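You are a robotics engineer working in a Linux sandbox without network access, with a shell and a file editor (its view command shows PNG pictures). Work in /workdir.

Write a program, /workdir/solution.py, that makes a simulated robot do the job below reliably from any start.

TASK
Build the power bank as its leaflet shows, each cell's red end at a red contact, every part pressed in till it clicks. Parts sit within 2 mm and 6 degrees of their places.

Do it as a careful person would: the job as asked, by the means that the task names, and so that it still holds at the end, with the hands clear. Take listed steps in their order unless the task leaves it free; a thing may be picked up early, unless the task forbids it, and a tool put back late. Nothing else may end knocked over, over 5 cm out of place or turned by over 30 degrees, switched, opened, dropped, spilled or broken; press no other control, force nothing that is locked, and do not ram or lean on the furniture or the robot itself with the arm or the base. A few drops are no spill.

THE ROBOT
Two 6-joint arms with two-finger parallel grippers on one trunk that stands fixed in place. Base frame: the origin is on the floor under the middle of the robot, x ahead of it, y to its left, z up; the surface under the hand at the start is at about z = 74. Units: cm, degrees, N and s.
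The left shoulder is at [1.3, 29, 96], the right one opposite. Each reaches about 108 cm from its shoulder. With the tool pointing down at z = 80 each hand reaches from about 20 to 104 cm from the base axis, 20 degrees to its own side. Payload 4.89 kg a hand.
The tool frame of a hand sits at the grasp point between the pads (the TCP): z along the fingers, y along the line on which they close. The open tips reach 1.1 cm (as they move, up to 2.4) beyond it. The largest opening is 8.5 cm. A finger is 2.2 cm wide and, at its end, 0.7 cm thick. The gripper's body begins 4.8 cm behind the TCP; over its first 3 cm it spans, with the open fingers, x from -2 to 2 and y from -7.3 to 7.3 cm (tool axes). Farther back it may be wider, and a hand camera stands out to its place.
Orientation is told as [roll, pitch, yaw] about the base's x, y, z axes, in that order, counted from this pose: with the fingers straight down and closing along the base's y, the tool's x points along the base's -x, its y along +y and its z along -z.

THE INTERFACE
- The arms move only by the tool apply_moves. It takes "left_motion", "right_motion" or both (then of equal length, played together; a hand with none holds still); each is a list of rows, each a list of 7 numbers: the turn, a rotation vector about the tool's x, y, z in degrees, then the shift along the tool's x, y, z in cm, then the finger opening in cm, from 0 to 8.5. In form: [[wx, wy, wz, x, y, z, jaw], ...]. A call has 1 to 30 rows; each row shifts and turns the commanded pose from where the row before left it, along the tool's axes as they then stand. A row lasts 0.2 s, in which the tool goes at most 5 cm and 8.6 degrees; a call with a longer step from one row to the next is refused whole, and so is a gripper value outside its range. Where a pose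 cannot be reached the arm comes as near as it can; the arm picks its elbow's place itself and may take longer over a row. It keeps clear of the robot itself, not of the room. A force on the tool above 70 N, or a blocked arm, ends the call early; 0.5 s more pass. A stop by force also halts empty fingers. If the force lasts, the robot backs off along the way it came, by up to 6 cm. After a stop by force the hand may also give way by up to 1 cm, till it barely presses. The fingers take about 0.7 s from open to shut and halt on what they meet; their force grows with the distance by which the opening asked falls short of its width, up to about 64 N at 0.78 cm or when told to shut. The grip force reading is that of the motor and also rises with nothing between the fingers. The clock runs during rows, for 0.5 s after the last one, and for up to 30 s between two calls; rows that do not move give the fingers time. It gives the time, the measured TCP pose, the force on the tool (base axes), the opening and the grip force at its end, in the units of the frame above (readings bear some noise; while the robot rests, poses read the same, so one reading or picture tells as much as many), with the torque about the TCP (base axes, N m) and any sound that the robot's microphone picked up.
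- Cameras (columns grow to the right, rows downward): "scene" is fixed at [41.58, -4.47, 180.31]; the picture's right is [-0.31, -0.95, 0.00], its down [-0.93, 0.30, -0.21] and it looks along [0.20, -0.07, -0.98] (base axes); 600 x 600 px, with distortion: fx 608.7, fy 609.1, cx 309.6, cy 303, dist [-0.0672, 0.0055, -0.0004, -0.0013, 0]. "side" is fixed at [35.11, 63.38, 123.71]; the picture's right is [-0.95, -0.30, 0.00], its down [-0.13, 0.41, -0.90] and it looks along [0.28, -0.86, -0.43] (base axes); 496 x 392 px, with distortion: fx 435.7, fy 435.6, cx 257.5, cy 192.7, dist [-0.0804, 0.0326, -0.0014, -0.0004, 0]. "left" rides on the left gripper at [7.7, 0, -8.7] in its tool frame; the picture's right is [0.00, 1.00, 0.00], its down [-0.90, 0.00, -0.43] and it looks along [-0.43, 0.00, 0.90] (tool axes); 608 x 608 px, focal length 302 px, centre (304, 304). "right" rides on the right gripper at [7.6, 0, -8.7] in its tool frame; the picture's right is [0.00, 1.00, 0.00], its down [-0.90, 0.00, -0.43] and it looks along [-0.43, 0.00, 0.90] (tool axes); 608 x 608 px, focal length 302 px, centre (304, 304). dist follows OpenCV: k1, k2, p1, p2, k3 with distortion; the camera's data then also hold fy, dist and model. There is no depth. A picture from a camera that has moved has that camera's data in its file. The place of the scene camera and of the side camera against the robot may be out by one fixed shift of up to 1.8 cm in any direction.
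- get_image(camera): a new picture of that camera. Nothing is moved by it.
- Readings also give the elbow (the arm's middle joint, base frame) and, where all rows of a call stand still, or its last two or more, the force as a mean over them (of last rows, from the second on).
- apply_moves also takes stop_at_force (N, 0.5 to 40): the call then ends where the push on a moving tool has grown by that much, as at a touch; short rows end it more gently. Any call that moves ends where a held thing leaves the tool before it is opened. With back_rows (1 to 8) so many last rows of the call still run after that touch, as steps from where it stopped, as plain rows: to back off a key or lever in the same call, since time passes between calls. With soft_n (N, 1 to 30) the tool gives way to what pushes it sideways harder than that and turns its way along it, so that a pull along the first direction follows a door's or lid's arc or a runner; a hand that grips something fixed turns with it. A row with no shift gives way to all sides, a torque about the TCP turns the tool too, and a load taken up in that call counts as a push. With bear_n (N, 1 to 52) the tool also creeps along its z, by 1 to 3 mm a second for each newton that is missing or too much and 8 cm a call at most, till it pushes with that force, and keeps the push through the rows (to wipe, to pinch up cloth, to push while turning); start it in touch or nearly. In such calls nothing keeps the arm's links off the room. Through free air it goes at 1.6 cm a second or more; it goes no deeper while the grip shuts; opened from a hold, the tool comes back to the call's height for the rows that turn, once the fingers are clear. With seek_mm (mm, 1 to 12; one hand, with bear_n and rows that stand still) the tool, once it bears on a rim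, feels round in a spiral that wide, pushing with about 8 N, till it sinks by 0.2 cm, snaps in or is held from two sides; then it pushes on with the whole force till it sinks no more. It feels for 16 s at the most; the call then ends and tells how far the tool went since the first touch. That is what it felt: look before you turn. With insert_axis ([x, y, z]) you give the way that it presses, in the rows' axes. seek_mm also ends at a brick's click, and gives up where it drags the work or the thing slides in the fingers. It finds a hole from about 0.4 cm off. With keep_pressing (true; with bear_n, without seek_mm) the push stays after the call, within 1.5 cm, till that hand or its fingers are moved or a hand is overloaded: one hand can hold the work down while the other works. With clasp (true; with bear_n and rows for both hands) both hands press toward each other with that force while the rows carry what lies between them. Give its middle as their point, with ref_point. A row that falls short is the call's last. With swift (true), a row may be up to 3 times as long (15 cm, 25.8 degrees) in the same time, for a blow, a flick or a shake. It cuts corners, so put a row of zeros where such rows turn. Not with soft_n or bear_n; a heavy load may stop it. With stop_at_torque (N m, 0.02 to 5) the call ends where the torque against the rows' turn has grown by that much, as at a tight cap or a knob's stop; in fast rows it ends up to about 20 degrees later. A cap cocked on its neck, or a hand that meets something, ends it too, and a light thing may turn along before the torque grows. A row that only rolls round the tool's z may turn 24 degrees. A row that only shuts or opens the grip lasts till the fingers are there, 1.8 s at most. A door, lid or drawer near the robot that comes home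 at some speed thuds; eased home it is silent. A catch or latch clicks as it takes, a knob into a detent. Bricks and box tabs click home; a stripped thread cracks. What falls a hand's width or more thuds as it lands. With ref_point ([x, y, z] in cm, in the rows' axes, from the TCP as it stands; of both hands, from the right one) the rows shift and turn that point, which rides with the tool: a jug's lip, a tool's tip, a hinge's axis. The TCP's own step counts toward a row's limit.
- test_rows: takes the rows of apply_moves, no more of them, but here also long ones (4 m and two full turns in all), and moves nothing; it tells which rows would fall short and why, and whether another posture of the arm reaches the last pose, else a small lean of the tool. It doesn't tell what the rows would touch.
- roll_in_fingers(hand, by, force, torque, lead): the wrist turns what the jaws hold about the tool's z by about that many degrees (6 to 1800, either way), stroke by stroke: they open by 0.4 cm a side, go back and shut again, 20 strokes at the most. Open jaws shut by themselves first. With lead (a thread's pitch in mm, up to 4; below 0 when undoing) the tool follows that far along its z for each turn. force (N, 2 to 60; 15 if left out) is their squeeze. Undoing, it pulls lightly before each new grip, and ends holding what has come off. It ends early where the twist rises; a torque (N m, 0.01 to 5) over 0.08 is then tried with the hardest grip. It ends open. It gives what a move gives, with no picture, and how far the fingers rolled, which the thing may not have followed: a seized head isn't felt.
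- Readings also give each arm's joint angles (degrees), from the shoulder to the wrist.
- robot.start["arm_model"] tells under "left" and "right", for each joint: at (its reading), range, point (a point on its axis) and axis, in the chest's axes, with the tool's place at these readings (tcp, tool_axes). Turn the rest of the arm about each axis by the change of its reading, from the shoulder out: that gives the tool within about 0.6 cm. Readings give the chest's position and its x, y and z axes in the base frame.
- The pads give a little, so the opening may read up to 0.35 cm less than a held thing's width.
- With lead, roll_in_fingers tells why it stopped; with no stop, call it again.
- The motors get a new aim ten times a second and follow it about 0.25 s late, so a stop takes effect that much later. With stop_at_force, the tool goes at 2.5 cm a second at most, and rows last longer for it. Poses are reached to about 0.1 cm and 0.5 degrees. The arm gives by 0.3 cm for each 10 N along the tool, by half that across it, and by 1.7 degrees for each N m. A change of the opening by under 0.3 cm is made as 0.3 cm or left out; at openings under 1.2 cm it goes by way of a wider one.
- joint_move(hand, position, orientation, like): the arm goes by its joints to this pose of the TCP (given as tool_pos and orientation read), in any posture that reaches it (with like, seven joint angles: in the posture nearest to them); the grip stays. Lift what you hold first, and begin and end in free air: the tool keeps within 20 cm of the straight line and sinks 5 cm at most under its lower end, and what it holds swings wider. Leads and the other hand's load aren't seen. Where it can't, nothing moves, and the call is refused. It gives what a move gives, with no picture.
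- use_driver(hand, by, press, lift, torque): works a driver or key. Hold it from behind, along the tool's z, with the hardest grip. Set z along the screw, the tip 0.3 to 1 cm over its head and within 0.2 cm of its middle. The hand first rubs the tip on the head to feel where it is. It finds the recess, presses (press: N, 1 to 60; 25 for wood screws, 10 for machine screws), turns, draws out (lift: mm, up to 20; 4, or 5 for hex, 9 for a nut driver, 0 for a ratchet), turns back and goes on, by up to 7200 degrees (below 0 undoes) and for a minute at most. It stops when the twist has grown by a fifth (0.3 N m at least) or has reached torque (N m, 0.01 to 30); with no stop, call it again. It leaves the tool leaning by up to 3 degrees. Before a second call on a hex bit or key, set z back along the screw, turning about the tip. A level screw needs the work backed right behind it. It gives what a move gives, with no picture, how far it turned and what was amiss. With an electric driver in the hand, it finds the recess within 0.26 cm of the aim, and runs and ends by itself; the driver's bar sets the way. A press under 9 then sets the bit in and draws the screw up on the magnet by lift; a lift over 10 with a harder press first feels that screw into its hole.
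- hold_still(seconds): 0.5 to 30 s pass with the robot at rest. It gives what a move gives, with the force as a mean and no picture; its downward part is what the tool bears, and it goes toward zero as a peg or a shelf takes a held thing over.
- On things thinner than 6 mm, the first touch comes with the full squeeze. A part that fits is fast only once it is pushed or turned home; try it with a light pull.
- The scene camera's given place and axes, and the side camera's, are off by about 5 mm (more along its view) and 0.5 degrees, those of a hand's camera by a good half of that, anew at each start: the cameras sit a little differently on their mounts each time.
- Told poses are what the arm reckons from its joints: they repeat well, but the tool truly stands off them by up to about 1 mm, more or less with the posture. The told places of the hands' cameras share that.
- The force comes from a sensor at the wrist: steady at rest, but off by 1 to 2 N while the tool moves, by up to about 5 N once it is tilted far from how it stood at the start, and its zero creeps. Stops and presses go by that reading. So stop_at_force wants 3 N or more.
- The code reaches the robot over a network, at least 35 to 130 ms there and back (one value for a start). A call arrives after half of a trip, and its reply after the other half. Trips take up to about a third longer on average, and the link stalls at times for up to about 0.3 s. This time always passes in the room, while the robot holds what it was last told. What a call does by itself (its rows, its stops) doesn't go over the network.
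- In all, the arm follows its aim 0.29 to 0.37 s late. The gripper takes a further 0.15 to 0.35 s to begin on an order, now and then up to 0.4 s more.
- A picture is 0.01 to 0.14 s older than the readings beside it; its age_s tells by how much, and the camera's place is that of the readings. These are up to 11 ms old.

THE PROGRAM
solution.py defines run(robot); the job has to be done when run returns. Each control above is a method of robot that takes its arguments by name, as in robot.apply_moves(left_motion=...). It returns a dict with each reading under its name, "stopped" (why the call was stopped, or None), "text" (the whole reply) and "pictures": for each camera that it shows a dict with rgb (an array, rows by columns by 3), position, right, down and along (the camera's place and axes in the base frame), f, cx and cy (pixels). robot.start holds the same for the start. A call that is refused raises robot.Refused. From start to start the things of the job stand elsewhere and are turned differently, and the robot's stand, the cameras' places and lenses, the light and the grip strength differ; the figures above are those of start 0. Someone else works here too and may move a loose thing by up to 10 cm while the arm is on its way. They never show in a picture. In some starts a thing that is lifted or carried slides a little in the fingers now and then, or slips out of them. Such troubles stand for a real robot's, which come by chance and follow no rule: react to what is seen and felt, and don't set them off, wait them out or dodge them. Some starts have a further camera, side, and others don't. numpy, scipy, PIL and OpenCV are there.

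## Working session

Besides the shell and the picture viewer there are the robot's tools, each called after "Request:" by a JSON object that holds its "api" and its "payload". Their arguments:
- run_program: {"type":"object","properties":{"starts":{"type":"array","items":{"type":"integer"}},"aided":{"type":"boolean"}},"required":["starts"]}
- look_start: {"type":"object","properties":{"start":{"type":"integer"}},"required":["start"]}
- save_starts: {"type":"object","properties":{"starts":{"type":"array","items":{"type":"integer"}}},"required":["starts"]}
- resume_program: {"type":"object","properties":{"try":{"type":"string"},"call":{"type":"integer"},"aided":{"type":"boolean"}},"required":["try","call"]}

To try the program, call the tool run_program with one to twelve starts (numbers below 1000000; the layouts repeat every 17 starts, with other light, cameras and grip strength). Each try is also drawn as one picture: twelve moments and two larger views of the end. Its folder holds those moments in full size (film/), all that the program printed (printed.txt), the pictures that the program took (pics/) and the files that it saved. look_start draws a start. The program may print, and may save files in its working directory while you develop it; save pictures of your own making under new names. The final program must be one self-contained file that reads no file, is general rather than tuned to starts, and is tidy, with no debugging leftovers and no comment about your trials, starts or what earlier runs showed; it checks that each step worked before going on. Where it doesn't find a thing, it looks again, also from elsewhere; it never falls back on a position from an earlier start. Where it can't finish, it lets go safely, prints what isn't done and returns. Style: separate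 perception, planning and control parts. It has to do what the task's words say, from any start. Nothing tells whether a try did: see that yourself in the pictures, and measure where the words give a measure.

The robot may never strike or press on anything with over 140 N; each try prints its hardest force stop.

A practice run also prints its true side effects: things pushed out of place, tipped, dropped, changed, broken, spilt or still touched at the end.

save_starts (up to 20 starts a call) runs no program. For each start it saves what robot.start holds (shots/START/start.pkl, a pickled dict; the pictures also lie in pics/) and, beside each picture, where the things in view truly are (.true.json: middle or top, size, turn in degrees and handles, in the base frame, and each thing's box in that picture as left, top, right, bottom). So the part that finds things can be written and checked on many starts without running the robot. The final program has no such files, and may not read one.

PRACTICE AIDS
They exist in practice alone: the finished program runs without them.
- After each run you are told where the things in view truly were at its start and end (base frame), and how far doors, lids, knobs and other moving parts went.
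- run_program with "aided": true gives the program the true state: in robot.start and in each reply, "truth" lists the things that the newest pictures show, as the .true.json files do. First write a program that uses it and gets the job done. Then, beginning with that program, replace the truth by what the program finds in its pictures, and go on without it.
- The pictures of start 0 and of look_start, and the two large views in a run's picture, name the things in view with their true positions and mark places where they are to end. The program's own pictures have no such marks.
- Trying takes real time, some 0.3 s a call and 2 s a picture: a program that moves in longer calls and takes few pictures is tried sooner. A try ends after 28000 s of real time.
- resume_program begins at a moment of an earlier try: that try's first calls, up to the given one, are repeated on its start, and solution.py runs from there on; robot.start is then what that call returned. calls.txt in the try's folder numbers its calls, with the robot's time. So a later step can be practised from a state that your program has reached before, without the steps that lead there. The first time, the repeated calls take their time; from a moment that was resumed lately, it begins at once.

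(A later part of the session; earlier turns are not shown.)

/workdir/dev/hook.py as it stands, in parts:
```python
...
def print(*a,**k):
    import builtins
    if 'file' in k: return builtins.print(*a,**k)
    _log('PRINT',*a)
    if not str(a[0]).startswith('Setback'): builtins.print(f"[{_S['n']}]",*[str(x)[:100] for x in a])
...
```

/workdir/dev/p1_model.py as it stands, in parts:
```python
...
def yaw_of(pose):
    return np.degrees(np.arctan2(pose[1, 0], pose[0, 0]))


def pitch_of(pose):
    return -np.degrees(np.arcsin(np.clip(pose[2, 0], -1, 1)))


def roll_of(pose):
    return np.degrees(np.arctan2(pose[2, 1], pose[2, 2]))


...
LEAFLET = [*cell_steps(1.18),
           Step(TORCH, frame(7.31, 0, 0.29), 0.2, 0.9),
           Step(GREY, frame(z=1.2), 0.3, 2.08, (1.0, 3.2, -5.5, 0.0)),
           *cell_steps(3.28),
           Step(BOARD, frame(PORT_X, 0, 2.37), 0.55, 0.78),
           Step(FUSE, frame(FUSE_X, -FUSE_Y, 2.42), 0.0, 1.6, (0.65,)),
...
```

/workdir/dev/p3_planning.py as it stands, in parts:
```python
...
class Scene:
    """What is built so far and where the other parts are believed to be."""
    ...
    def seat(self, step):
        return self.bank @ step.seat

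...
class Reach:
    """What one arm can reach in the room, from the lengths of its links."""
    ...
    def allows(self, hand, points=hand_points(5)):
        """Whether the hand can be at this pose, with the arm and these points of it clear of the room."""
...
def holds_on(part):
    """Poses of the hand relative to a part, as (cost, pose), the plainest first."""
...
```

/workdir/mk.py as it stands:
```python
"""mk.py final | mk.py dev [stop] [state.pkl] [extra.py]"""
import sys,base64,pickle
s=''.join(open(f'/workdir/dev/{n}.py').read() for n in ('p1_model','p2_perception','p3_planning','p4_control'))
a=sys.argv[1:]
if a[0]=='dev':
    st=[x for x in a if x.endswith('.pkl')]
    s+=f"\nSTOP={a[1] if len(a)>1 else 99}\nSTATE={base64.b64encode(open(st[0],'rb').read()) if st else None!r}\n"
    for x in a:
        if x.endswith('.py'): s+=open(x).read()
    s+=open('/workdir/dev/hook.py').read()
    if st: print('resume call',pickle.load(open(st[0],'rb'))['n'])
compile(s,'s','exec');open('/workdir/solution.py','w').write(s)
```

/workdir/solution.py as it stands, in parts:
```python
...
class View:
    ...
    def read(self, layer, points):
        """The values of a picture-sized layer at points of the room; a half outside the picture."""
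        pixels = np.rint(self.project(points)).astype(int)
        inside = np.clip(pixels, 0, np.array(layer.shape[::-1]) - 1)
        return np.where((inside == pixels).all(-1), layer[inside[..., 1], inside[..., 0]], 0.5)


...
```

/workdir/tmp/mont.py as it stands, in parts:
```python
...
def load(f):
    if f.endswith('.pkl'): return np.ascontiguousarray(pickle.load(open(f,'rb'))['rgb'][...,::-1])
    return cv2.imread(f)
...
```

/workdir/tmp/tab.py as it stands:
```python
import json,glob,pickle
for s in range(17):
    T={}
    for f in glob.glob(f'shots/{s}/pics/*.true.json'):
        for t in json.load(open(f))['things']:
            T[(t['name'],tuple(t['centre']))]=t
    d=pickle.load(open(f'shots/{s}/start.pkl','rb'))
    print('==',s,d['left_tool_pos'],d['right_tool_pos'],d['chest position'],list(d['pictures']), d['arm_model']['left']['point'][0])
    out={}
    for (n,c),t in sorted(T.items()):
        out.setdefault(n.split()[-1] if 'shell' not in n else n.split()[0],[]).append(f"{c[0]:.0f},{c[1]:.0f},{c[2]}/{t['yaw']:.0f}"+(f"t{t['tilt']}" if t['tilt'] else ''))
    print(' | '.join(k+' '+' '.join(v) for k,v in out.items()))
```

```bash
cd /workdir; python3 mk.py dev 99; python3 -c "import ast;ast.parse(open('solution.py').read())"; pip list 2>/dev/null | grep -i -E "flake|lint"; python3 tmp/tab.py 2>/dev/null | head -30; cat tmp/sumlog.py tmp/ctx.sh
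```

```text
== 0 [55.21, 9.78, 97.86] [70.77, -38.14, 98.27] [0.0, -0.0, 95.98] ['scene', 'right', 'left', 'side'] [6.0, 42.0, 0.0]
display 82,-12,75.7/-78 | board 79,-18,75.8/-82 | cell 54,-2,74.9/-118 60,-8,74.9/-105 71,7,75.4/-96t2 72,16,75.4/84t2 76,16,75.4/-96t2 81,16,75.4/-96t2 | grey 60,-43,75.2/94 | button 76,-4,74.6/-1 | fuse 77,-23,75.4/-88 82,-23,75.4/-88 | pane 82,-29,75.4/-95 | cover 76,-48,74.6/69 | module 76,-13,75.7/-96 | white 51,-24,74.7/169
== 1 [55.16, 9.88, 102.52] [61.14, -31.37, 102.75] [0.01, 0.02, 95.98] ['scene', 'right', 'left', 'side'] [6.0, 42.0, 0.0]
display 80,-8,75.7/-80 | board 77,-14,75.8/-84 | cell 44,10,74.9/18 54,10,74.9/-15 67,2,75.4/-90t2 67,22,74.9/-41t131 71,12,75.4/-90t2 75,12,75.4/-90t2 | grey 48,-29,75.2/-20 | button 56,-9,74.6/68 | fuse 75,-19,75.4/-90 80,-19,75.4/-90 | pane 80,-25,75.4/-97 | cover 75,-45,74.6/-105 | module 75,-8,75.7/-98 | white 65,-25,74.7/-96
== 2 [56.63, 19.68, 99.84] [55.28, -28.76, 101.62] [0.03, 0.01, 96.0] ['scene', 'right', 'left', 'side'] [6.0, 42.0, 0.0]
display 85,-7,75.7/-80 | board 82,-13,75.8/-84 | cell 50,7,74.9/-45 58,-2,74.9/-1 72,2,75.4/-90t2 72,12,75.4/90t2 73,21,74.9/14 80,12,75.4/-90t2 | grey 51,-37,75.2/-145 | button 73,-16,74.6/127 | fuse 80,-18,75.4/-90 85,-18,75.4/-90 | pane 85,-24,75.4/-97 | cover 75,-41,74.6/76 | module 80,-7,75.7/-98 | white 59,-13,74.7/138
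== 3 [53.39, 17.14, 107.45] [67.18, -37.06, 101.17] [0.01, -0.01, 96.01] ['scene', 'right', 'left', 'side'] [6.0, 42.0, 0.0]
display 75,-7,75.7/-80 | board 72,-13,75.8/-84 | cell 40,1,74.9/-88 58,2,75.4/90t2 62,2,75.4/-90t2 62,20,74.9/-139 66,12,75.4/-90t2 83,15,74.9/2 | grey 49,-39,75.2/46 | button 49,-4,74.6/-50 | fuse 70,-18,75.4/-90 75,-18,75.4/-90 | pane 75,-24,75.4/-97 | cover 76,-40,74.6/-95 | module 70,-7,75.7/-98 | white 54,-17,74.7/55
== 4 [63.43, 23.61, 100.17] [46.66, -31.1, 99.02] [0.01, 0.0, 95.99] ['scene', 'right', 'left', 'side'] [6.0, 42.0, 0.0]
display 79,-9,75.7/-80 | board 76,-15,75.8/-84 | cell 50,-3,74.9/141 54,11,74.9/96 64,19,74.9/20 67,1,75.4/93t11 67,12,75.4/90t2 80,11,75.2/-164t14 | grey 43,-19,75.2/100 | button 67,-27,74.6/-59 | fuse 73,-20,75.4/-90 79,-20,75.4/-90 | pane 79,-26,75.4/-97 | cover 69,-50,74.6/-16 | module 73,-9,75.7/-98 | white 58,-13,74.7/-13
== 5 [59.54, 12.77, 102.89] [51.71, -36.39, 107.61] [0.01, -0.01, 95.98] ['scene', 'right', 'left', 'side'] [6.0, 42.0, 0.0]
display 85,-12,75.7/-80 | board 82,-18,75.8/-84 | cell 53,-10,74.9/-75 67,-12,74.9/-37 68,-3,75.4/90t2 69,6,75.4/-13 76,7,75.4/-90t2 80,7,75.4/-90t2 | grey 65,-32,75.2/-8 | button 75,-22,74.6/36 | fuse 80,-23,75.4/-90 85,-23,75.4/-90 | pane 85,-29,75.4/-97 | cover 79,-47,74.6/-100 | module 80,-12,75.7/-98 | white 63,-20,74.7/180
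== 6 [55.18, 9.88, 98.06] [48.79, -39.05, 99.11] [0.0, -0.01, 96.0] ['scene', 'right', 'left', 'side'] [6.0, 42.0, 0.0]
display 75,-17,75.7/-80 | board 72,-23,75.8/-84 | cell 42,4,74.9/51 48,-11,74.9/129t129 57,10,74.9/-51 62,-8,75.4/-90t2 66,2,75.4/-90t2 80,5,74.9/70t109 | grey 42,-40,75.2/-8 | button 56,-11,75.1/-81 | fuse 70,-28,75.4/-90 75,-28,75.4/-90 | pane 75,-34,75.4/-97 | cover 64,-55,74.6/-100 | module 70,-17,75.7/-98 | white 50,-25,74.7/-26
== 7 [65.5, 19.01, 98.22] [53.26, -30.61, 104.04] [-0.0, 0.0, 95.99] ['scene', 'right', 'left', 'side'] [6.0, 42.0, 0.0]
display 80,-7,75.7/-80 | board 77,-13,75.8/-84 | cell 57,10,75.2/-27t169 61,3,75.4/3t11 67,2,75.4/-90t2 68,21,74.9/-153 71,12,75.4/-90t2 80,20,74.9/-159 | grey 63,-34,75.2/116 | button 42,-21,74.6/111 | fuse 74,-18,75.4/-90 80,-18,75.4/-90 | pane 80,-24,75.4/-97 | cover 78,-45,74.6/-120 | module 74,-7,75.7/-98 | white 50,-8,74.7/93
== 8 [58.03, 15.61, 105.31] [55.48, -23.87, 107.07] [0.0, -0.01, 95.99] ['scene', 'right', 'left', 'side'] [6.0, 42.0, 0.0]
display 80,-7,75.7/-80 | board 77,-13,75.8/-84 | cell 50,9,74.9/3 58,7,75.3/-175t6 67,2,75.4/-90t2 67,12,75.4/90t2 72,21,74.9/155 85,14,74.9/-10 | grey 46,-36,75.2/-45 | button 63,-27,74.6/-19 | fuse 74,-18,75.4/-90 80,-18,75.4/-90 | pane 80,-24,75.4/-97 | cover 69,-41,74.6/62 | module 74,-7,75.7/-98 | white 51,-16,74.7/-135
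== 9 [54.75, 12.3, 100.62] [52.68, -29.39, 108.49] [-0.0, 0.01, 96.0] ['scene', 'right', 'left', 'side'] [6.0, 42.0, 0.0]
display 77,-14,75.7/-73 | board 75,-20,75.8/-77 | cell 46,7,74.9/34 54,6,74.9/-78 66,20,75.1/-94t4 67,2,75.4/-90t2 71,12,75.4/-90t2 75,12,75.4/-90t2 | grey 51,-42,75.2/-119 | button 66,-6,74.6/176 | fuse 73,-25,75.4/-83 79,-25,75.4/-83 | pane 79,-31,75.4/-90 | cover 71,-49,74.6/-174 | module 72,-15,75.7/-91 | white 51,-12,74.7/-82
== 10 [55.02, 10.83, 107.8] [45.3, -33.09, 105.5] [-0.01, -0.0, 96.0] ['scene', 'right', 'left', 'side'] [6.0, 42.0, 0.0]
display 73,-8,75.7/-77 | board 71,-14,75.8/-81 | cell 49,-6,74.9/-15 50,3,74.9/-37 60,14,75.4/-104t11 62,2,75.4/-90t2 66,12,75.4/-90t2 80,11,74.9/75 | grey 47,-29,75.2/102 | button 79,-19,74.6/-102 | fuse 68,-19,75.4/-87 74,-19,75.4/-87 | pane 74,-25,75.4/-94 | cover 78,-47,74.6/-5 | module 68,-9,75.7/-95 | white 56,-26,74.7/-88
== 11 [53.59, 16.51, 104.1] [67.92, -41.19, 98.63] [0.01, -0.01, 95.99] ['scene', 'right', 'left', 'side'] [6.0, 42.0, 0.0]
display 75,-7,75.7/-80 | board 72,-13,75.8/-84 | cell 41,-1,74.9/96 56,8,75.4/171t11 62,2,75.4/-90t2 63,21,74.9/-23 66,12,75.4/-90t2 68,19,75.2/-114t175 | grey 55,-43,75.2/104 | button 58,-11,74.6/-142 | fuse 70,-18,75.4/-90 75,-18,75.4/-90 | pane 75,-24,75.4/-97 | cover 70,-46,74.6/62 | module 70,-7,75.7/-98 | white 44,-22,74.7/-29
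== 12 [55.92, 3.73, 102.48] [55.03, -35.24, 100.67] [-0.02, 0.0, 96.01] ['scene', 'right', 'left', 'side'] [6.0, 42.0, 0.0]
display 75,-18,75.7/-75 | board 73,-24,75.8/-79 | cell 53,13,74.9/9t27 58,-7,75.4/89t2 62,-7,75.4/-91t2 63,2,75.4/89t2 67,7,75.4/-92t3 80,4,74.9/50 | grey 44,-48,75.2/74 | button 54,-13,74.6/3 | fuse 71,-29,75.4/-85 76,-28,75.4/-85 | pane 77,-35,75.4/-92 | cover 72,-55,74.6/-87 | module 70,-18,75.7/-93 | white 47,-25,74.7/-180
== 13 [63.94, 21.88, 100.18] [52.27, -20.17, 104.21] [0.01, 0.01, 96.0] ['scene', 'right', 'left', 'side'] [6.0, 42.0, 0.0]
display 80,-7,75.7/-80 | board 77,-13,75.8/-84 | cell 62,0,75.5/-75t2 62,12,75.4/-90t2 67,2,75.4/-90t2 67,12,75.4/90t2 71,2,75.4/90t2 71,12,75.4/-90t2 75,12,75.4/-90t2 | grey 44,-39,75.2/-48 | button 62,-30,74.6/88 | fuse 80,-18,75.4/-90 | pane 80,-24,75.4/-97 | cover 78,-43,74.6/77 | module 74,-7,75.7/-98 | white 44,11,74.7/-97
== 14 [69.34, 21.87, 101.02] [57.75, -32.49, 99.25] [0.0, 0.0, 95.99] ['scene', 'right', 'left', 'side'] [6.0, 42.0, 0.0]
display 86,-9,75.7/-77 | board 84,-14,75.8/-81 | cell 66,-0,75.4/-97t1 66,19,74.9/-172 70,11,75.4/176t120 72,2,75.4/-90t2 79,12,75.4/11t11 88,9,74.9/76 | grey 60,-45,75.2/-144 | button 72,-16,74.6/-126 | fuse 81,-20,75.4/-87 87,-19,75.4/-87 | pane 87,-26,75.4/-94 | cover 83,-43,74.6/64 | module 81,-9,75.7/-95 | white 56,-15,74.7/175
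"""sumlog.py runprefix: snap forces, odd fits, slips"""
import sys,re,glob,numpy as np
for d in sorted(glob.glob(f'/workdir/runs/{sys.argv[1]}*')):
    T={int(l.split()[0]):float(l.split()[1]) for l in open(d+'/calls.txt')}
    L=open(d+'/log.txt').read().split('\n');step='';sn=[];odd=[];fm=0;g=0
    for l in L:
        if not l: continue
        n=int(l[1:l.index(']')])
        if '=====' in l: step=l.split()[2];fm=0;nm=l.split()[-2][:3]
        m=re.search(r'tip (\S+) F \[(.*?)\] w (\S+) (\S+)',l)
        if m:
            F=eval(m[2]);fm=max(fm,F[2])
            if 'snap' in l: sn.append(f'{nm}{fm:.0f}')
            if float(m[4])<2: g=n
            if 'left the tool' in l: odd.append(f'[{n}]SLIP {nm} tip{m[1]}')
        m=re.search(r'fit (.*?) \[.*?\] (\(.*?\)).*?\[(.*?)\] err \[(.*?)\] (\S+) tilt (\d+)(.*)',l)
        if m:
            e=np.array(m[4].split(),float);s=np.array(m[3].split(),float);y=float(m[5]);t=int(m[6])
            if np.abs(e).max()>0.27 or s.min()<0.5 or (abs(y)>2.5 and 'button' not in m[1]) or (t>3 and m[1]!='cell'): odd.append(f'[{n}]{m[1].split()[-1]}{"H" if "inhand" in l else ""} e{e} y{y} t{t} s{s.min()}')
    print(d[-11:],' '.join(sn));print('   ',' '.join(odd)[:int(sys.argv[2]) if len(sys.argv)>2 else 700])
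#!/bin/bash
# ctx.sh run from to
awk -v a=$2 -v b=$3 '{n=substr($1,2)+0; if(n>=a&&n<=b) print}' /workdir/runs/$1/log.txt | sed -e 's/, /,/g' -e 's/  */ /g' | cut -c1-${4:-170}
```

Request:
{"api": "run_program", "payload": {"starts": [2,3,4,5,7,8], "aided": true}}

```text
start 2: the program ran to its end; ended at 955 s after 648 calls; force stops 0; side effects: none; picture: runs/017_start2/film.png
truly, at the start (base frame, cm): white bottom shell middle [58.7, -12.6, 74.7], turned 138.0 degrees; grey middle shell middle [50.9, -36.8, 75.2], turned -145.0 degrees; torch module middle [79.5, -7.3, 75.7], turned -98.0 degrees; green control board middle [82.3, -12.7, 75.8], turned -84.0 degrees; charge display middle [85.1, -7.3, 75.7], turned -80.0 degrees; red blade fuse middle [85.1, -17.7, 75.4], turned -90.0 degrees; red blade fuse middle [79.5, -17.7, 75.4], turned -90.0 degrees; teal top cover middle [75.2, -41.1, 74.6], turned 76.0 degrees; smoked window pane middle [85.1, -24.3, 75.4], turned -97.0 degrees; orange power button middle [72.6, -16.1, 74.6], turned 127.0 degrees; green lithium cell middle [50.3, 7.4, 74.9], turned -45.0 degrees; green lithium cell middle [71.7, 11.7, 75.4], turned 90.0 degrees; green lithium cell middle [72.6, 21.0, 74.9], turned 14.0 degrees; green lithium cell middle [80.1, 11.7, 75.4], turned -90.0 degrees; green lithium cell middle [57.7, -1.8, 74.9], turned -1.0 degrees; green lithium cell middle [71.7, 2.3, 75.4], turned -90.0 degrees
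truly, at the end (base frame, cm): white bottom shell middle [40.1, -9.9, 74.7], turned -91.0 degrees; grey middle shell middle [40.1, -9.9, 76.4], turned -91.0 degrees; torch module middle [40.0, -17.2, 74.7], turned -91.0 degrees; green control board middle [82.3, -12.7, 75.8], turned -84.0 degrees; charge display middle [85.1, -7.3, 75.7], turned -80.0 degrees; red blade fuse middle [85.1, -17.7, 75.4], turned -90.0 degrees; red blade fuse middle [79.5, -17.7, 75.4], turned -90.0 degrees; teal top cover middle [75.2, -41.1, 74.6], turned 76.0 degrees; smoked window pane middle [85.1, -24.3, 75.4], turned -97.0 degrees; orange power button middle [72.6, -16.1, 74.6], turned 127.0 degrees; green lithium cell middle [41.3, -4.2, 75.2], turned -91.0 degrees; green lithium cell middle [39.0, -11.3, 75.2], turned -91.0 degrees; green lithium cell middle [72.6, 21.0, 74.9], turned 14.0 degrees; green lithium cell middle [41.2, -11.3, 77.3], turned -91.0 degrees; green lithium cell middle [39.0, -4.2, 75.2], turned -90.0 degrees; green lithium cell middle [41.2, -11.3, 75.2], turned -90.0 degrees
[647] Giving up: too many setbacks
[648] Not fitted: cell, control board, fuse, fuse, display, top cover, window pane, power button

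start 3: the program ran to its end; ended at 764 s after 626 calls; force stops 0; side effects: none; picture: runs/017_start3/film.png
truly, at the start (base frame, cm): white bottom shell middle [54.3, -17.2, 74.7], turned 55.0 degrees; grey middle shell middle [49.2, -39.1, 75.2], turned 46.0 degrees; torch module middle [69.5, -7.3, 75.7], turned -98.0 degrees; green control board middle [72.3, -12.7, 75.8], turned -84.0 degrees; charge display middle [75.1, -7.3, 75.7], turned -80.0 degrees; red blade fuse middle [75.1, -17.7, 75.4], turned -90.0 degrees; red blade fuse middle [69.5, -17.7, 75.4], turned -90.0 degrees; teal top cover middle [76.2, -40.3, 74.6], turned -95.0 degrees; smoked window pane middle [75.1, -24.3, 75.4], turned -97.0 degrees; orange power button middle [48.6, -3.8, 74.6], turned -50.0 degrees; green lithium cell middle [40.2, 0.6, 74.9], turned -88.0 degrees; green lithium cell middle [62.1, 19.9, 74.9], turned -139.0 degrees; green lithium cell middle [65.9, 11.7, 75.4], turned -90.0 degrees; green lithium cell middle [82.7, 15.3, 74.9], turned 2.0 degrees; green lithium cell middle [57.5, 2.3, 75.4], turned 90.0 degrees; green lithium cell middle [61.7, 2.3, 75.4], turned -90.0 degrees
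truly, at the end (base frame, cm): white bottom shell middle [47.6, -15.9, 74.7], turned -80.0 degrees; grey middle shell middle [47.6, -15.9, 76.4], turned -80.0 degrees; torch module middle [48.8, -23.1, 74.7], turned -80.0 degrees; green control board middle [48.8, -23.3, 76.9], turned -82.0 degrees; charge display middle [48.2, -23.4, 77.6], turned -80.0 degrees; red blade fuse middle [47.6, -21.5, 77.2], turned -80.0 degrees; teal top cover middle [47.6, -15.9, 78.0], turned -80.0 degrees; smoked window pane middle [48.2, -23.4, 78.6], turned -80.0 degrees; orange power button middle [50.3, -23.1, 78.6], turned -35.0 degrees; green lithium cell middle [47.7, -10.1, 75.2], turned -80.0 degrees; green lithium cell middle [48.9, -17.1, 77.3], turned -80.0 degrees; green lithium cell middle [45.5, -10.5, 75.2], turned -80.0 degrees; green lithium cell middle [46.7, -17.5, 77.3], turned -81.0 degrees; green lithium cell middle [45.5, -10.5, 77.3], turned -80.0 degrees; green lithium cell middle [47.7, -10.1, 77.3], turned -80.0 degrees; green lithium cell middle [46.7, -17.5, 75.2], turned -81.0 degrees
[626] The power bank is built; every part clicked in.

start 4: the program ran to its end; ended at 1157 s after 775 calls; force stops 0; side effects: none; picture: runs/017_start4/film.png
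truly, at the start (base frame, cm): white bottom shell middle [58.5, -13.2, 74.7], turned -13.0 degrees; grey middle shell middle [43.0, -18.7, 75.2], turned 100.0 degrees; torch module middle [73.4, -9.4, 75.7], turned -98.0 degrees; green control board middle [76.2, -14.8, 75.8], turned -84.0 degrees; charge display middle [79.0, -9.4, 75.7], turned -80.0 degrees; red blade fuse middle [79.0, -19.8, 75.4], turned -90.0 degrees; red blade fuse middle [73.4, -19.8, 75.4], turned -90.0 degrees; teal top cover middle [69.2, -49.8, 74.6], turned -16.0 degrees; smoked window pane middle [79.0, -26.4, 75.4], turned -97.0 degrees; orange power button middle [66.6, -27.1, 74.6], turned -59.0 degrees; green lithium cell middle [53.6, 11.2, 74.9], turned 96.0 degrees; green lithium cell middle [66.7, 11.7, 75.4], turned 90.0 degrees; green lithium cell middle [63.7, 18.7, 74.9], turned 20.0 degrees; green lithium cell middle [80.0, 11.3, 75.2], turned -164.0 degrees; green lithium cell middle [49.7, -3.0, 74.9], turned 141.0 degrees; green lithium cell middle [66.7, 0.6, 75.4], turned 93.0 degrees
truly, at the end (base frame, cm): white bottom shell middle [57.1, -20.7, 74.7], turned -91.0 degrees; grey middle shell middle [57.1, -20.7, 76.4], turned -91.0 degrees; torch module middle [56.9, -28.0, 74.7], turned -91.0 degrees; green control board middle [56.9, -28.2, 76.9], turned -91.0 degrees; charge display middle [56.3, -28.2, 77.6], turned -91.0 degrees; red blade fuse middle [57.9, -26.2, 77.2], turned -90.0 degrees; red blade fuse middle [56.1, -26.2, 77.2], turned -91.0 degrees; teal top cover middle [69.2, -49.8, 74.6], turned -16.0 degrees; smoked window pane middle [78.9, -26.4, 75.4], turned -97.0 degrees; orange power button middle [66.6, -27.1, 74.6], turned -59.0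 degrees; green lithium cell middle [58.3, -15.0, 77.2], turned -91.0 degrees; green lithium cell middle [56.1, -15.0, 77.3], turned -90.0 degrees; green lithium cell middle [58.2, -22.1, 77.3], turned -91.0 degrees; green lithium cell middle [55.9, -22.1, 77.2], turned -91.0 degrees; green lithium cell middle [58.3, -15.0, 75.2], turned -91.0 degrees; green lithium cell middle [58.2, -22.1, 75.1], turned -91.0 degrees
[774] Giving up: too many setbacks
[775] Not fitted: top cover, window pane, power button

start 5: the program ran to its end; ended at 815 s after 625 calls; force stops 0; side effects: none; picture: runs/017_start5/film.png
truly, at the start (base frame, cm): white bottom shell middle [63.1, -20.4, 74.7], turned 180.0 degrees; grey middle shell middle [64.7, -32.2, 75.2], turned -8.0 degrees; torch module middle [79.5, -12.3, 75.7], turned -98.0 degrees; green control board middle [82.3, -17.7, 75.8], turned -84.0 degrees; charge display middle [85.1, -12.3, 75.7], turned -80.0 degrees; red blade fuse middle [85.1, -22.7, 75.4], turned -90.0 degrees; red blade fuse middle [79.5, -22.7, 75.4], turned -90.0 degrees; teal top cover middle [78.7, -47.1, 74.6], turned -100.0 degrees; smoked window pane middle [85.1, -29.3, 75.4], turned -97.0 degrees; orange power button middle [75.1, -21.9, 74.6], turned 36.0 degrees; green lithium cell middle [53.3, -10.2, 74.9], turned -75.0 degrees; green lithium cell middle [69.4, 6.5, 75.4], turned -13.0 degrees; green lithium cell middle [75.9, 6.7, 75.4], turned -90.0 degrees; green lithium cell middle [80.1, 6.7, 75.4], turned -90.0 degrees; green lithium cell middle [67.5, -2.7, 75.4], turned 90.0 degrees; green lithium cell middle [67.1, -11.9, 74.9], turned -37.0 degrees
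truly, at the end (base frame, cm): white bottom shell middle [43.3, -7.7, 74.7], turned -92.0 degrees; grey middle shell middle [43.3, -7.7, 76.4], turned -92.0 degrees; torch module middle [43.0, -15.0, 74.7], turned -92.0 degrees; green control board middle [43.0, -15.1, 76.9], turned -93.0 degrees; charge display middle [42.4, -15.1, 77.6], turned -92.0 degrees; red blade fuse middle [44.0, -13.2, 77.2], turned -92.0 degrees; red blade fuse middle [42.2, -13.1, 77.3], turned -92.0 degrees; teal top cover middle [43.3, -7.7, 78.0], turned -92.0 degrees; smoked window pane middle [42.4, -15.1, 78.6], turned -92.0 degrees; orange power button middle [44.5, -15.2, 78.6], turned 41.0 degrees; green lithium cell middle [44.6, -2.0, 75.2], turned -92.0 degrees; green lithium cell middle [42.1, -9.0, 75.2], turned -92.0 degrees; green lithium cell middle [44.6, -2.0, 77.3], turned -93.0 degrees; green lithium cell middle [42.4, -1.9, 77.2], turned -92.0 degrees; green lithium cell middle [44.4, -9.1, 75.2], turned -92.0 degrees; green lithium cell middle [42.4, -1.9, 75.2], turned -92.0 degrees
[625] The power bank is built; every part clicked in.

start 7: the program ran to its end; ended at 840 s after 686 calls; force stops 0; side effects: none; picture: runs/017_start7/film.png
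truly, at the start (base frame, cm): white bottom shell middle [50.4, -8.1, 74.7], turned 93.0 degrees; grey middle shell middle [62.8, -33.5, 75.2], turned 116.0 degrees; torch module middle [74.5, -7.3, 75.7], turned -98.0 degrees; green control board middle [77.3, -12.7, 75.8], turned -84.0 degrees; charge display middle [80.1, -7.3, 75.7], turned -80.0 degrees; red blade fuse middle [80.1, -17.7, 75.4], turned -90.0 degrees; red blade fuse middle [74.5, -17.7, 75.4], turned -90.0 degrees; teal top cover middle [77.9, -44.7, 74.6], turned -120.0 degrees; smoked window pane middle [80.1, -24.3, 75.4], turned -97.0 degrees; orange power button middle [42.1, -20.9, 74.6], turned 111.0 degrees; green lithium cell middle [57.0, 9.9, 75.2], turned -27.0 degrees; green lithium cell middle [67.8, 20.6, 74.9], turned -153.0 degrees; green lithium cell middle [70.9, 11.7, 75.4], turned -90.0 degrees; green lithium cell middle [79.8, 20.0, 74.9], turned -159.0 degrees; green lithium cell middle [61.0, 3.1, 75.4], turned 3.0 degrees; green lithium cell middle [66.7, 2.3, 75.4], turned -90.0 degrees
truly, at the end (base frame, cm): white bottom shell middle [44.9, -1.8, 74.7], turned -92.0 degrees; grey middle shell middle [44.9, -1.8, 76.4], turned -92.0 degrees; torch module middle [44.7, -9.1, 74.7], turned -92.0 degrees; green control board middle [44.7, -9.3, 76.9], turned -91.0 degrees; charge display middle [44.1, -9.3, 77.6], turned -92.0 degrees; teal top cover middle [44.9, -1.8, 78.0], turned -92.0 degrees; smoked window pane middle [44.1, -9.3, 78.6], turned -92.0 degrees; orange power button middle [46.2, -9.3, 78.6], turned 116.0 degrees; green lithium cell middle [46.2, 3.9, 75.1], turned -91.0 degrees; green lithium cell middle [46.0, -3.2, 77.3], turned -91.0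 degrees; green lithium cell middle [43.8, -3.2, 75.2], turned -92.0 degrees; green lithium cell middle [43.8, -3.2, 77.3], turned -91.0 degrees; green lithium cell middle [44.0, 3.9, 75.1], turned -92.0 degrees; green lithium cell middle [46.0, -3.2, 75.2], turned -92.0 degrees; green lithium cell middle [46.2, 3.9, 77.3], turned -92.0 degrees; green lithium cell middle [44.0, 3.9, 77.3], turned -91.0 degrees
[686] The power bank is built; every part clicked in.

start 8: the program ran to its end; ended at 710 s after 554 calls; force stops 0; side effects: none; picture: runs/017_start8/film.png
truly, at the start (base frame, cm): white bottom shell middle [51.3, -16.4, 74.7], turned -135.0 degrees; grey middle shell middle [46.1, -36.0, 75.2], turned -45.0 degrees; torch module middle [74.5, -7.3, 75.7], turned -98.0 degrees; green control board middle [77.3, -12.7, 75.8], turned -84.0 degrees; charge display middle [80.1, -7.3, 75.7], turned -80.0 degrees; red blade fuse middle [80.1, -17.7, 75.4], turned -90.0 degrees; red blade fuse middle [74.5, -17.7, 75.4], turned -90.0 degrees; teal top cover middle [68.7, -40.6, 74.6], turned 62.0 degrees; smoked window pane middle [80.1, -24.3, 75.4], turned -97.0 degrees; orange power button middle [63.3, -27.2, 74.6], turned -19.0 degrees; green lithium cell middle [50.1, 9.1, 74.9], turned 3.0 degrees; green lithium cell middle [66.7, 11.7, 75.4], turned 90.0 degrees; green lithium cell middle [72.4, 20.7, 74.9], turned 155.0 degrees; green lithium cell middle [84.7, 13.9, 74.9], turned -10.0 degrees; green lithium cell middle [58.3, 6.6, 75.3], turned -175.0 degrees; green lithium cell middle [66.7, 2.3, 75.4], turned -90.0 degrees
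truly, at the end (base frame, cm): white bottom shell middle [45.1, -10.5, 74.7], turned -90.0 degrees; grey middle shell middle [45.1, -10.5, 76.4], turned -90.0 degrees; torch module middle [45.1, -17.8, 74.7], turned -90.0 degrees; green control board middle [45.1, -18.0, 76.9], turned -92.0 degrees; charge display middle [44.5, -18.0, 77.6], turned -90.0 degrees; teal top cover middle [45.1, -10.5, 78.0], turned -90.0 degrees; smoked window pane middle [44.5, -18.0, 78.6], turned -91.0 degrees; orange power button middle [46.6, -18.0, 78.6], turned -10.0 degrees; green lithium cell middle [46.3, -4.8, 75.2], turned -90.0 degrees; green lithium cell middle [46.3, -4.8, 77.3], turned -90.0 degrees; green lithium cell middle [44.0, -11.9, 77.3], turned -90.0 degrees; green lithium cell middle [46.3, -11.9, 77.3], turned -90.0 degrees; green lithium cell middle [44.1, -4.8, 75.2], turned -91.0 degrees; green lithium cell middle [46.3, -11.9, 75.2], turned -90.0 degrees; green lithium cell middle [44.0, -11.9, 75.2], turned -90.0 degrees; green lithium cell middle [44.1, -4.8, 77.3], turned -91.0 degrees
[554] The power bank is built; every part clicked in.
```

```bash
cd /workdir; python3 tmp/sumlog.py 017 900; for s in 2 4; do echo "== $s"; grep -n -E "PRINT|=====|survey" runs/017_start$s/log.txt | cut -c1-200 | tail -45; done
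```

```text
/017_start2 cel6 cel14 cel9 cel8 mod25 she20 cel14 cel8 cel7
    [14]shell e[-0.21 -0.05 -0.36] y-0.3 t0 s0.85
/017_start3 cel5 cel8 cel9 cel8 mod18 she35 cel15 cel10 cel8 cel14 boa19 fus66 fus28 dis9 cov22 pan13 but22
    [122]cell e[ 4.21 -0.06  0.04] y180.0 t2 s0.67 [127]cellH e[-0.04 -7.15  2.39] y-0.3 t2 s0.53 [134]cell e[-0.07 -7.24  0.58] y-0.2 t2 s0.7 [144]cell e[-0.08 -7.09 -0.01] y-0.2 t2 s0.78 [207]SLIP she tip4.43 [402]fuse e[ 0.04 -0.22 -0.46] y-1.3 t28 s0.44 [416]fuse e[ 0.03 -0.08 -0.26] y-1.6 t35 s0.5 [434]fuse e[-0.21  0.04 -0.27] y0.0 t31 s0.34 [438]fuse e[-0.23  0.   -0.31] y-0.2 t31 s0.38 [443]fuseH e[-0.17 -0.02 -0.13] y-0.3 t14 s0.71 [443]shell e[ 0.19  0.15 -0.96] y0.5 t8 s0.42 [449]fuseH e[ 0.03 -0.03 -0.08] y-4.2 t3 s0.88 [452]fuseH e[ 0.03 -0.06 -0.12] y-4.5 t3 s0.87 [465]fuse e[ 0.07 -0.25 -0.46] y-0.4 t22 s0.59 [508]fuse e[ 0.05 -0.14 -0.36] y0.7 t0 s0.89
/017_start4 cel10 cel7 cel8 cel11 mod16 she27 cel5 cel10 cel7 cel7 boa17 fus29 fus17 dis18
    [88]cell e[ 4.15  1.72 -0.01] y-3.1 t11 s0.7 [93]cellH e[-2.25  0.11  2.26] y-0.3 t1 s0.59 [100]cell e[-2.28 -0.07  0.55] y-0.1 t1 s0.71 [110]cell e[-2.26  0.06 -0.02] y-0.1 t1 s0.76 [141]cell e[-1.65 -8.12  0.06] y153.5 t14 s0.67 [146]cellH e[-2.29 -0.02  2.2 ] y-0.2 t11 s0.55 [153]cell e[-2.31 -0.03  0.53] y-0.7 t11 s0.7 [163]cell e[-2.27  0.1  -0.06] y-0.9 t11 s0.78
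/017_start5 cel4 cel9 cel9 cel12 mod17 she55 cel9 cel12 cel9 cel6 boa27 fus21 fus28 dis11 cov16 pan20 but15
    [337]SLIP cel tip2.62 [370]cell e[31.19 -0.59  0.23] y-178.1 t3 s0.72 [375]cellH e[-0.02  0.12  4.36] y-0.7 t7 s0.61 [384]cell e[-0.04 -0.01  2.69] y-1.0 t7 s0.73 [394]cell e[ 0.   -0.04  2.02] y-0.7 t7 s0.8 [398]cell e[42.38 -1.26 -0.3 ] y-164.9 t3 s0.75 [401]SLIP cel tip2.09 [408]cell e[41.28 -1.48 -0.34] y-165.2 t3 s0.73 [413]cellH e[-0.04  0.14  4.35] y0.2 t13 s0.63 [421]cell e[-0.03 -0.09  2.68] y0.7 t13 s0.72 [431]cell e[-0.03 -0.01  2.06] y0.8 t13 s0.79 [567]SLIP pan tip5.16
/017_start7 cel55 cel9 cel9 cel8 mod14 she31 cel8 cel9 cel6 cel6 boa35 fus36 fus25 dis15 cov56 pan26 but22
    [302]cell e[  1.44 -11.31   0.06] y82.8 t0 s0.74 [416]fuseH e[-0.04 -0.07 -0.07] y0.1 t5 s0.83 [419]fuseH e[-0.02 -0.06 -0.1 ] y0.0 t5 s0.82 [435]fuse e[-0.05 -0.21 -0.44] y3.0 t38 s0.5 [441]fuse e[-0.36  0.05 -0.49] y3.4 t38 s0.17 [445]fuse e[-0.4   0.05 -0.9 ] y2.0 t38 s0.1 [449]fuse e[-0.38  0.03 -0.92] y2.0 t38 s0.08 [453]fuse e[-0.37  0.04 -0.6 ] y2.2 t38 s0.2 [457]fuse e[-0.37  0.02 -0.07] y1.9 t38 s0.49 [459]SLIP fus tip4.43 [469]fuse e[-0.34 -0.02 -0.3 ] y-0.1 t31 s0.34 [473]fuse e[0.22 1.56 0.56] y-0.1 t31 s0.51 [481]fuse e[-0.34 -0.07 -0.35] y-0.2 t31 s0.39 [486]fuseH e[-0.06 -0.17 -0.23] y0.2 t11 s0.77 [488]fuseH e[-0.14 -0.14 -0.24] y-0.4 t11 s0.76 [491]fuseH e[-0.12 -0.1  -0.22] y-0.5 t11 s0.76 [515]fuse e[ 0.07 -0.21 -0.45] y-1.0 t9 s0.86 [552]fuse e[ 0.03 -0.2  -0.45] y0.2 t1 s0.86 [596]coverH e[0.03 0.3  0.09] y0.1 t2 s0.52 [598]coverH e[ 0.05  0.29 -0.08] y0.1 t2 s0.63
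/017_start8 cel10 cel10 cel7 cel10 mod18 she24 cel6 cel10 cel8 cel8 boa28 fus25 fus16 dis15 cov17 pan26 but23
    [14]shell e[0.49 0.16 0.17] y0.3 t0 s0.86
== 2
272:[256] ===== 7 cell t=342.3
303:[283] ===== 8 cell t=381.1
334:[310] ===== 9 cell t=417.6
342:[321] survey wall -59.75 top cov (75,-41) cell (73,21) control (82,-13) power b (73,-16) display (86,-8) fuse (80,-18) (85,-18) window  (85,-24)
349:[331] survey wall -59.75 top cov (75,-41) cell (73,21) control (82,-13) power b (73,-16) display (85,-7) fuse (80,-18) (85,-18) window  (86,-24)
356:[341] survey wall -59.75 top cov (75,-41) cell (73,21) control (82,-13) power b (73,-16) display (86,-8) fuse (80,-18) (85,-18) window  (86,-24)
363:[351] survey wall -59.75 top cov (75,-41) cell (73,21) control (82,-13) power b (73,-16) display (86,-8) fuse (79,-18) (85,-18) window  (85,-24)
364:[351] PRINT Setback: no cell is to be had
373:[363] survey wall -59.75 top cov (75,-41) cell (73,21) control (82,-13) power b (73,-16) display (85,-7) fuse (80,-18) (85,-18) window  (86,-24)
380:[373] survey wall -59.75 top cov (75,-41) cell (73,21) control (82,-13) power b (73,-16) display (86,-8) fuse (85,-18) (80,-18) window  (85,-24)
387:[383] survey wall -59.75 top cov (75,-41) cell (73,21) control (83,-12) power b (73,-16) display (86,-8) fuse (80,-18) (85,-18) window  (85,-24)
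394:[393] survey wall -59.75 top cov (75,-41) cell (73,21) control (82,-13) power b (73,-16) display (86,-8) fuse (80,-18) (85,-18) window  (86,-24)
395:[393] PRINT Setback: no cell is to be had
404:[405] survey wall -59.75 top cov (75,-41) cell (73,21) control (82,-13) power b (73,-16) display (86,-8) fuse (85,-18) (80,-18) window  (85,-24)
411:[415] survey wall -59.75 top cov (75,-41) cell (73,21) control (83,-14) power b (73,-16) display (86,-8) fuse (79,-18) (85,-18) window  (85,-24)
418:[425] survey wall -59.75 top cov (75,-41) cell (73,21) control (83,-13) power b (73,-16) display (86,-8) fuse (85,-18) (80,-18) window  (86,-24)
425:[435] survey wall -59.75 top cov (75,-41) cell (73,21) control (82,-13) power b (73,-16) display (86,-8) fuse (85,-18) (80,-18) window  (86,-24)
426:[435] PRINT Setback: no cell is to be had
435:[447] survey wall -59.75 top cov (75,-41) cell (73,21) control (82,-13) power b (73,-16) display (86,-8) fuse (79,-18) (85,-18) window  (86,-24)
442:[457] survey wall -59.75 top cov (75,-41) cell (73,21) control (82,-13) power b (73,-16) display (86,-8) fuse (80,-18) (85,-18) window  (86,-24)
449:[467] survey wall -59.75 top cov (75,-41) cell (73,21) control (82,-13) power b (73,-16) display (86,-8) fuse (85,-18) (80,-18) window  (86,-24)
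456:[477] survey wall -59.75 top cov (75,-41) cell (73,21) control (82,-13) power b (73,-16) display (86,-8) fuse (80,-18) (85,-18) window  (85,-24)
457:[477] PRINT Setback: no cell is to be had
466:[489] survey wall -59.75 top cov (75,-41) cell (73,21) control (82,-13) power b (73,-16) display (85,-7) fuse (80,-18) (85,-18) window  (86,-24)
473:[499] survey wall -59.75 top cov (75,-41) cell (73,21) control (82,-13) power b (73,-16) display (86,-8) fuse (85,-18) (80,-18) window  (85,-24)
480:[509] survey wall -59.75 top cov (75,-41) cell (73,21) control (82,-13) power b (73,-16) display (86,-8) fuse (80,-18) (85,-18) window  (86,-24)
487:[519] survey wall -59.75 top cov (75,-41) cell (73,21) control (82,-13) power b (73,-16) display (86,-8) fuse (85,-18) (80,-18) window  (86,-24)
488:[519] PRINT Setback: no cell is to be had
497:[531] survey wall -59.75 top cov (75,-41) cell (73,21) control (82,-13) power b (73,-16) display (86,-8) fuse (80,-18) (85,-18) window  (86,-24)
504:[541] survey wall -59.75 top cov (75,-41) cell (73,21) control (83,-14) power b (73,-16) display (86,-8) fuse (80,-18) (85,-18) window  (86,-24)
511:[551] survey wall -59.75 top cov (75,-41) cell (73,21) control (82,-13) power b (73,-16) display (86,-8) fuse (85,-18) (80,-18) window  (86,-24)
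518:[561] survey wall -59.75 top cov (75,-41) cell (73,21) control (82,-13) power b (73,-16) display (86,-8) fuse (80,-18) (85,-18) window  (86,-24)
519:[561] PRINT Setback: no cell is to be had
528:[573] survey wall -59.75 top cov (75,-41) cell (73,21) control (82,-13) power b (73,-16) display (86,-8) fuse (80,-18) (85,-18) window  (85,-24)
535:[583] survey wall -59.75 top cov (75,-41) cell (73,21) control (82,-13) power b (73,-16) display (86,-8) fuse (85,-18) (80,-18) window  (86,-24)
542:[593] survey wall -59.75 top cov (75,-41) cell (73,21) control (82,-13) power b (73,-16) display (86,-8) fuse (85,-18) (80,-18) window  (85,-24)
549:[603] survey wall -59.75 top cov (75,-41) cell (73,21) control (82,-13) power b (73,-16) display (86,-8) fuse (79,-18) (85,-18) window  (85,-24)
550:[603] PRINT Setback: no cell is to be had
559:[615] survey wall -59.75 top cov (75,-41) cell (73,21) control (82,-13) power b (73,-16) display (86,-8) fuse (80,-18) (85,-18) window  (86,-24)
566:[625] survey wall -59.75 top cov (75,-41) cell (73,21) control (82,-13) power b (73,-16) display (86,-8) fuse (85,-18) (80,-18) window  (86,-24)
573:[635] survey wall -59.75 top cov (75,-41) cell (73,21) control (82,-13) power b (73,-16) display (86,-8) fuse (80,-18) (85,-18) window  (86,-24)
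580:[645] survey wall -59.75 top cov (75,-41) cell (73,21) control (82,-13) power b (73,-16) display (86,-8) fuse (80,-18) (85,-18) window  (86,-24)
581:[645] PRINT Setback: no cell is to be had
584:[647] PRINT Giving up: too many setbacks
586:[648] PRINT Not fitted: cell, control board, fuse, fuse, display, top cover, window pane, power button
== 4
420:[382] ===== 12 fuse t=532.9
455:[413] ===== 13 display t=571.7
484:[438] ===== 14 top cover t=603.6
491:[448] survey wall -60.0 top cov (69,-50) power b (67,-27) window  (79,-26)
498:[458] survey wall -60.0 top cov (69,-50) power b (67,-27) window  (79,-26)
505:[468] survey wall -60.0 top cov (69,-50) power b (67,-27) window  (79,-26)
512:[478] survey wall -60.0 top cov (69,-50) power b (67,-27) window  (79,-26)
513:[478] PRINT Setback: no top cover is to be had
522:[490] survey wall -60.0 top cov (69,-50) power b (67,-27) window  (79,-26)
529:[500] survey wall -60.0 top cov (69,-50) power b (67,-27) window  (79,-26)
536:[510] survey wall -60.0 top cov (69,-50) power b (67,-27) window  (79,-26)
543:[520] survey wall -60.0 top cov (69,-50) power b (67,-27) window  (79,-26)
544:[520] PRINT Setback: no top cover is to be had
553:[532] survey wall -60.0 top cov (69,-50) power b (67,-27) window  (79,-26)
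560:[542] survey wall -60.0 top cov (69,-50) power b (67,-27) window  (79,-26)
567:[552] survey wall -60.0 top cov (69,-50) power b (67,-27) window  (79,-26)
574:[562] survey wall -60.0 top cov (69,-50) power b (67,-27) window  (79,-26)
575:[562] PRINT Setback: no top cover is to be had
584:[574] survey wall -60.0 top cov (69,-50) power b (67,-27) window  (79,-26)
591:[584] survey wall -60.0 top cov (69,-50) power b (67,-27) window  (79,-26)
598:[594] survey wall -60.0 top cov (69,-50) power b (67,-27) window  (79,-26)
605:[604] survey wall -60.0 top cov (69,-50) power b (67,-27) window  (79,-26)
606:[604] PRINT Setback: no top cover is to be had
615:[616] survey wall -60.0 top cov (69,-50) power b (67,-27) window  (79,-26)
622:[626] survey wall -60.0 top cov (69,-50) power b (67,-27) window  (79,-26)
629:[636] survey wall -60.0 top cov (69,-50) power b (67,-27) window  (79,-26)
636:[646] survey wall -60.0 top cov (69,-50) power b (67,-27) window  (79,-26)
637:[646] PRINT Setback: no top cover is to be had
646:[658] survey wall -60.0 top cov (69,-50) power b (67,-27) window  (79,-26)
653:[668] survey wall -60.0 top cov (69,-50) power b (67,-27) window  (79,-26)
660:[678] survey wall -60.0 top cov (69,-50) power b (67,-27) window  (79,-26)
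667:[688] survey wall -60.0 top cov (69,-50) power b (67,-27) window  (79,-26)
668:[688] PRINT Setback: no top cover is to be had
677:[700] survey wall -60.0 top cov (69,-50) power b (67,-27) window  (79,-26)
684:[710] survey wall -60.0 top cov (69,-50) power b (67,-27) window  (79,-26)
691:[720] survey wall -60.0 top cov (69,-50) power b (67,-27) window  (79,-26)
698:[730] survey wall -60.0 top cov (69,-50) power b (67,-27) window  (79,-26)
699:[730] PRINT Setback: no top cover is to be had
708:[742] survey wall -60.0 top cov (69,-50) power b (67,-27) window  (79,-26)
715:[752] survey wall -60.0 top cov (69,-50) power b (67,-27) window  (79,-26)
722:[762] survey wall -60.0 top cov (69,-50) power b (67,-27) window  (79,-26)
729:[772] survey wall -60.0 top cov (69,-50) power b (67,-27) window  (79,-26)
730:[772] PRINT Setback: no top cover is to be had
733:[774] PRINT Giving up: too many setbacks
735:[775] PRINT Not fitted: top cover, window pane, power button
```

```bash
cd /workdir; cat > tmp/st.py <<'E'
import pickle,numpy as np
exec(''.join(open(f'/workdir/dev/{n}.py').read() for n in ('p1_model','p2_perception','p3_planning','p4_control')))
def ST(run,k):
    st=pickle.load(open(f'/workdir/runs/{run}/state{k}.pkl','rb'))
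    sc=Scene();r=sc.room;sh=r.bare.shape;r.__dict__.update(st['room']);r.bare=np.unpackbits(r.bare)[:sh[0]*sh[1]].reshape(sh)>0
    P={s.part.name:s.part for s in LEAFLET};sc.loose={P[n]:v for n,v in st['loose'].items() if n in P};sc.bank=st['bank'];sc.done=LEAFLET[:st['done']]
    start={'chest position':[0,0,0],'arm_model':{s:{'point':[x[4]]} for s,x in zip(('right','left'),st['arms'])}}
    return sc,{s:Reach(start,s,r) for s in ('right','left')},st
def f(T): return f'({T[0,3]:.2f},{T[1,3]:.2f},{T[2,3]:.2f}) y{yaw_of(T):.1f} p{pitch_of(T):.1f} r{roll_of(T):.1f}'
E
cd tmp; cat > t.py <<'E'
from st import *
for run,k in (('017_start2',9),('017_start4',14)):
    sc,R,st=ST(run,k);step=LEAFLET[k];part=step.part
    print(run,[f(p) for p in sc.loose[part]],f(sc.seat(step)),sc.room.wall)
    print(np.c_[sc.room.YS,sc.room.front][::12].tolist())
    pose=sc.loose[part][0]
    for s,r in R.items():
        print(s,[(round(c,1),int(r.allows(sc.seat(step)@h)),int(r.allows(pose@h))) for c,h in holds_on(part)][:20])
E
python3 t.py
```

```text
017_start2 ['(72.96,21.11,74.92) y14.7 p0.0 r0.0'] (39.01,-11.31,77.28) y-90.6 p-0.0 r0.0 -59.75
[[-85.0, 104.5], [-79.0, 104.5], [-73.0, 104.5], [-67.0, 104.5], [-61.0, 104.5], [-55.0, 104.5], [-49.0, 104.5], [-43.0, 91.5], [-37.0, 91.5], [-31.0, 91.5], [-25.0, 91.0], [-19.0, 91.0], [-13.0, 91.0], [-7.0, 91.0], [-1.0, 90.5], [5.0, 104.5], [11.0, 104.5], [17.0, 104.5], [23.0, 104.5], [29.0, 70.0], [35.0, 70.0], [41.0, 70.0], [47.0, 70.0]]
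right [(np.float64(0.0), 1, 0), (np.float64(0.3), 1, 0), (np.float64(0.3), 1, 0), (np.float64(0.6), 1, 0), (np.float64(0.6), 1, 0), (np.float64(0.6), 1, 0), (np.float64(0.9), 1, 0), (np.float64(0.9), 1, 0), (np.float64(1.2), 1, 0), (np.float64(1.2), 1, 0), (np.float64(2.4), 1, 0), (np.float64(2.4), 1, 0), (np.float64(2.7), 1, 0), (np.float64(2.7), 1, 0), (np.float64(2.7), 1, 0), (np.float64(2.7), 1, 0), (np.float64(3.0), 1, 0), (np.float64(3.0), 1, 0), (np.float64(3.0), 1, 0), (np.float64(3.0), 1, 0)]
left [(np.float64(0.0), 1, 0), (np.float64(0.3), 1, 0), (np.float64(0.3), 1, 0), (np.float64(0.6), 1, 0), (np.float64(0.6), 1, 0), (np.float64(0.6), 1, 0), (np.float64(0.9), 1, 0), (np.float64(0.9), 1, 0), (np.float64(1.2), 1, 0), (np.float64(1.2), 1, 0), (np.float64(2.4), 1, 0), (np.float64(2.4), 1, 0), (np.float64(2.7), 1, 0), (np.float64(2.7), 1, 0), (np.float64(2.7), 1, 0), (np.float64(2.7), 1, 0), (np.float64(3.0), 1, 0), (np.float64(3.0), 1, 0), (np.float64(3.0), 1, 0), (np.float64(3.0), 1, 0)]
017_start4 ['(69.22,-49.66,74.00) y-16.6 p-0.0 r0.0'] (57.07,-20.65,77.27) y-91.1 p-0.0 r0.0 -60.0
[[-85.0, 104.5], [-79.0, 104.5], [-73.0, 104.5], [-67.0, 104.5], [-61.0, 104.5], [-55.0, 104.5], [-49.0, 104.5], [-43.0, 104.5], [-37.0, 85.5], [-31.0, 85.5], [-25.0, 86.0], [-19.0, 86.0], [-13.0, 86.0], [-7.0, 86.0], [-1.0, 86.5], [5.0, 86.5], [11.0, 104.5], [17.0, 104.5], [23.0, 104.5], [29.0, 104.5], [35.0, 104.5], [41.0, 104.5], [47.0, 104.5]]
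right [(np.float64(0.0), 1, 0), (np.float64(0.6), 1, 0), (np.float64(1.0), 1, 0), (np.float64(1.0), 1, 0), (np.float64(1.6), 1, 0), (np.float64(1.6), 1, 0), (np.float64(2.0), 1, 0), (np.float64(2.0), 1, 0), (np.float64(2.4), 1, 0), (np.float64(2.4), 1, 0), (np.float64(2.6), 1, 0), (np.float64(2.6), 1, 0), (np.float64(3.0), 1, 0), (np.float64(3.0), 1, 0), (np.float64(3.4), 1, 0), (np.float64(3.4), 1, 0), (np.float64(3.4), 1, 0), (np.float64(3.4), 1, 0), (np.float64(4.0), 1, 0), (np.float64(4.0), 1, 0)]
left [(np.float64(0.0), 1, 0), (np.float64(0.6), 1, 0), (np.float64(1.0), 1, 0), (np.float64(1.0), 1, 0), (np.float64(1.6), 1, 0), (np.float64(1.6), 1, 0), (np.float64(2.0), 1, 0), (np.float64(2.0), 1, 0), (np.float64(2.4), 1, 0), (np.float64(2.4), 1, 0), (np.float64(2.6), 1, 0), (np.float64(2.6), 1, 0), (np.float64(3.0), 1, 0), (np.float64(3.0), 1, 0), (np.float64(3.4), 1, 0), (np.float64(3.4), 1, 0), (np.float64(3.4), 1, 0), (np.float64(3.4), 1, 0), (np.float64(4.0), 1, 0), (np.float64(4.0), 1, 0)]
```

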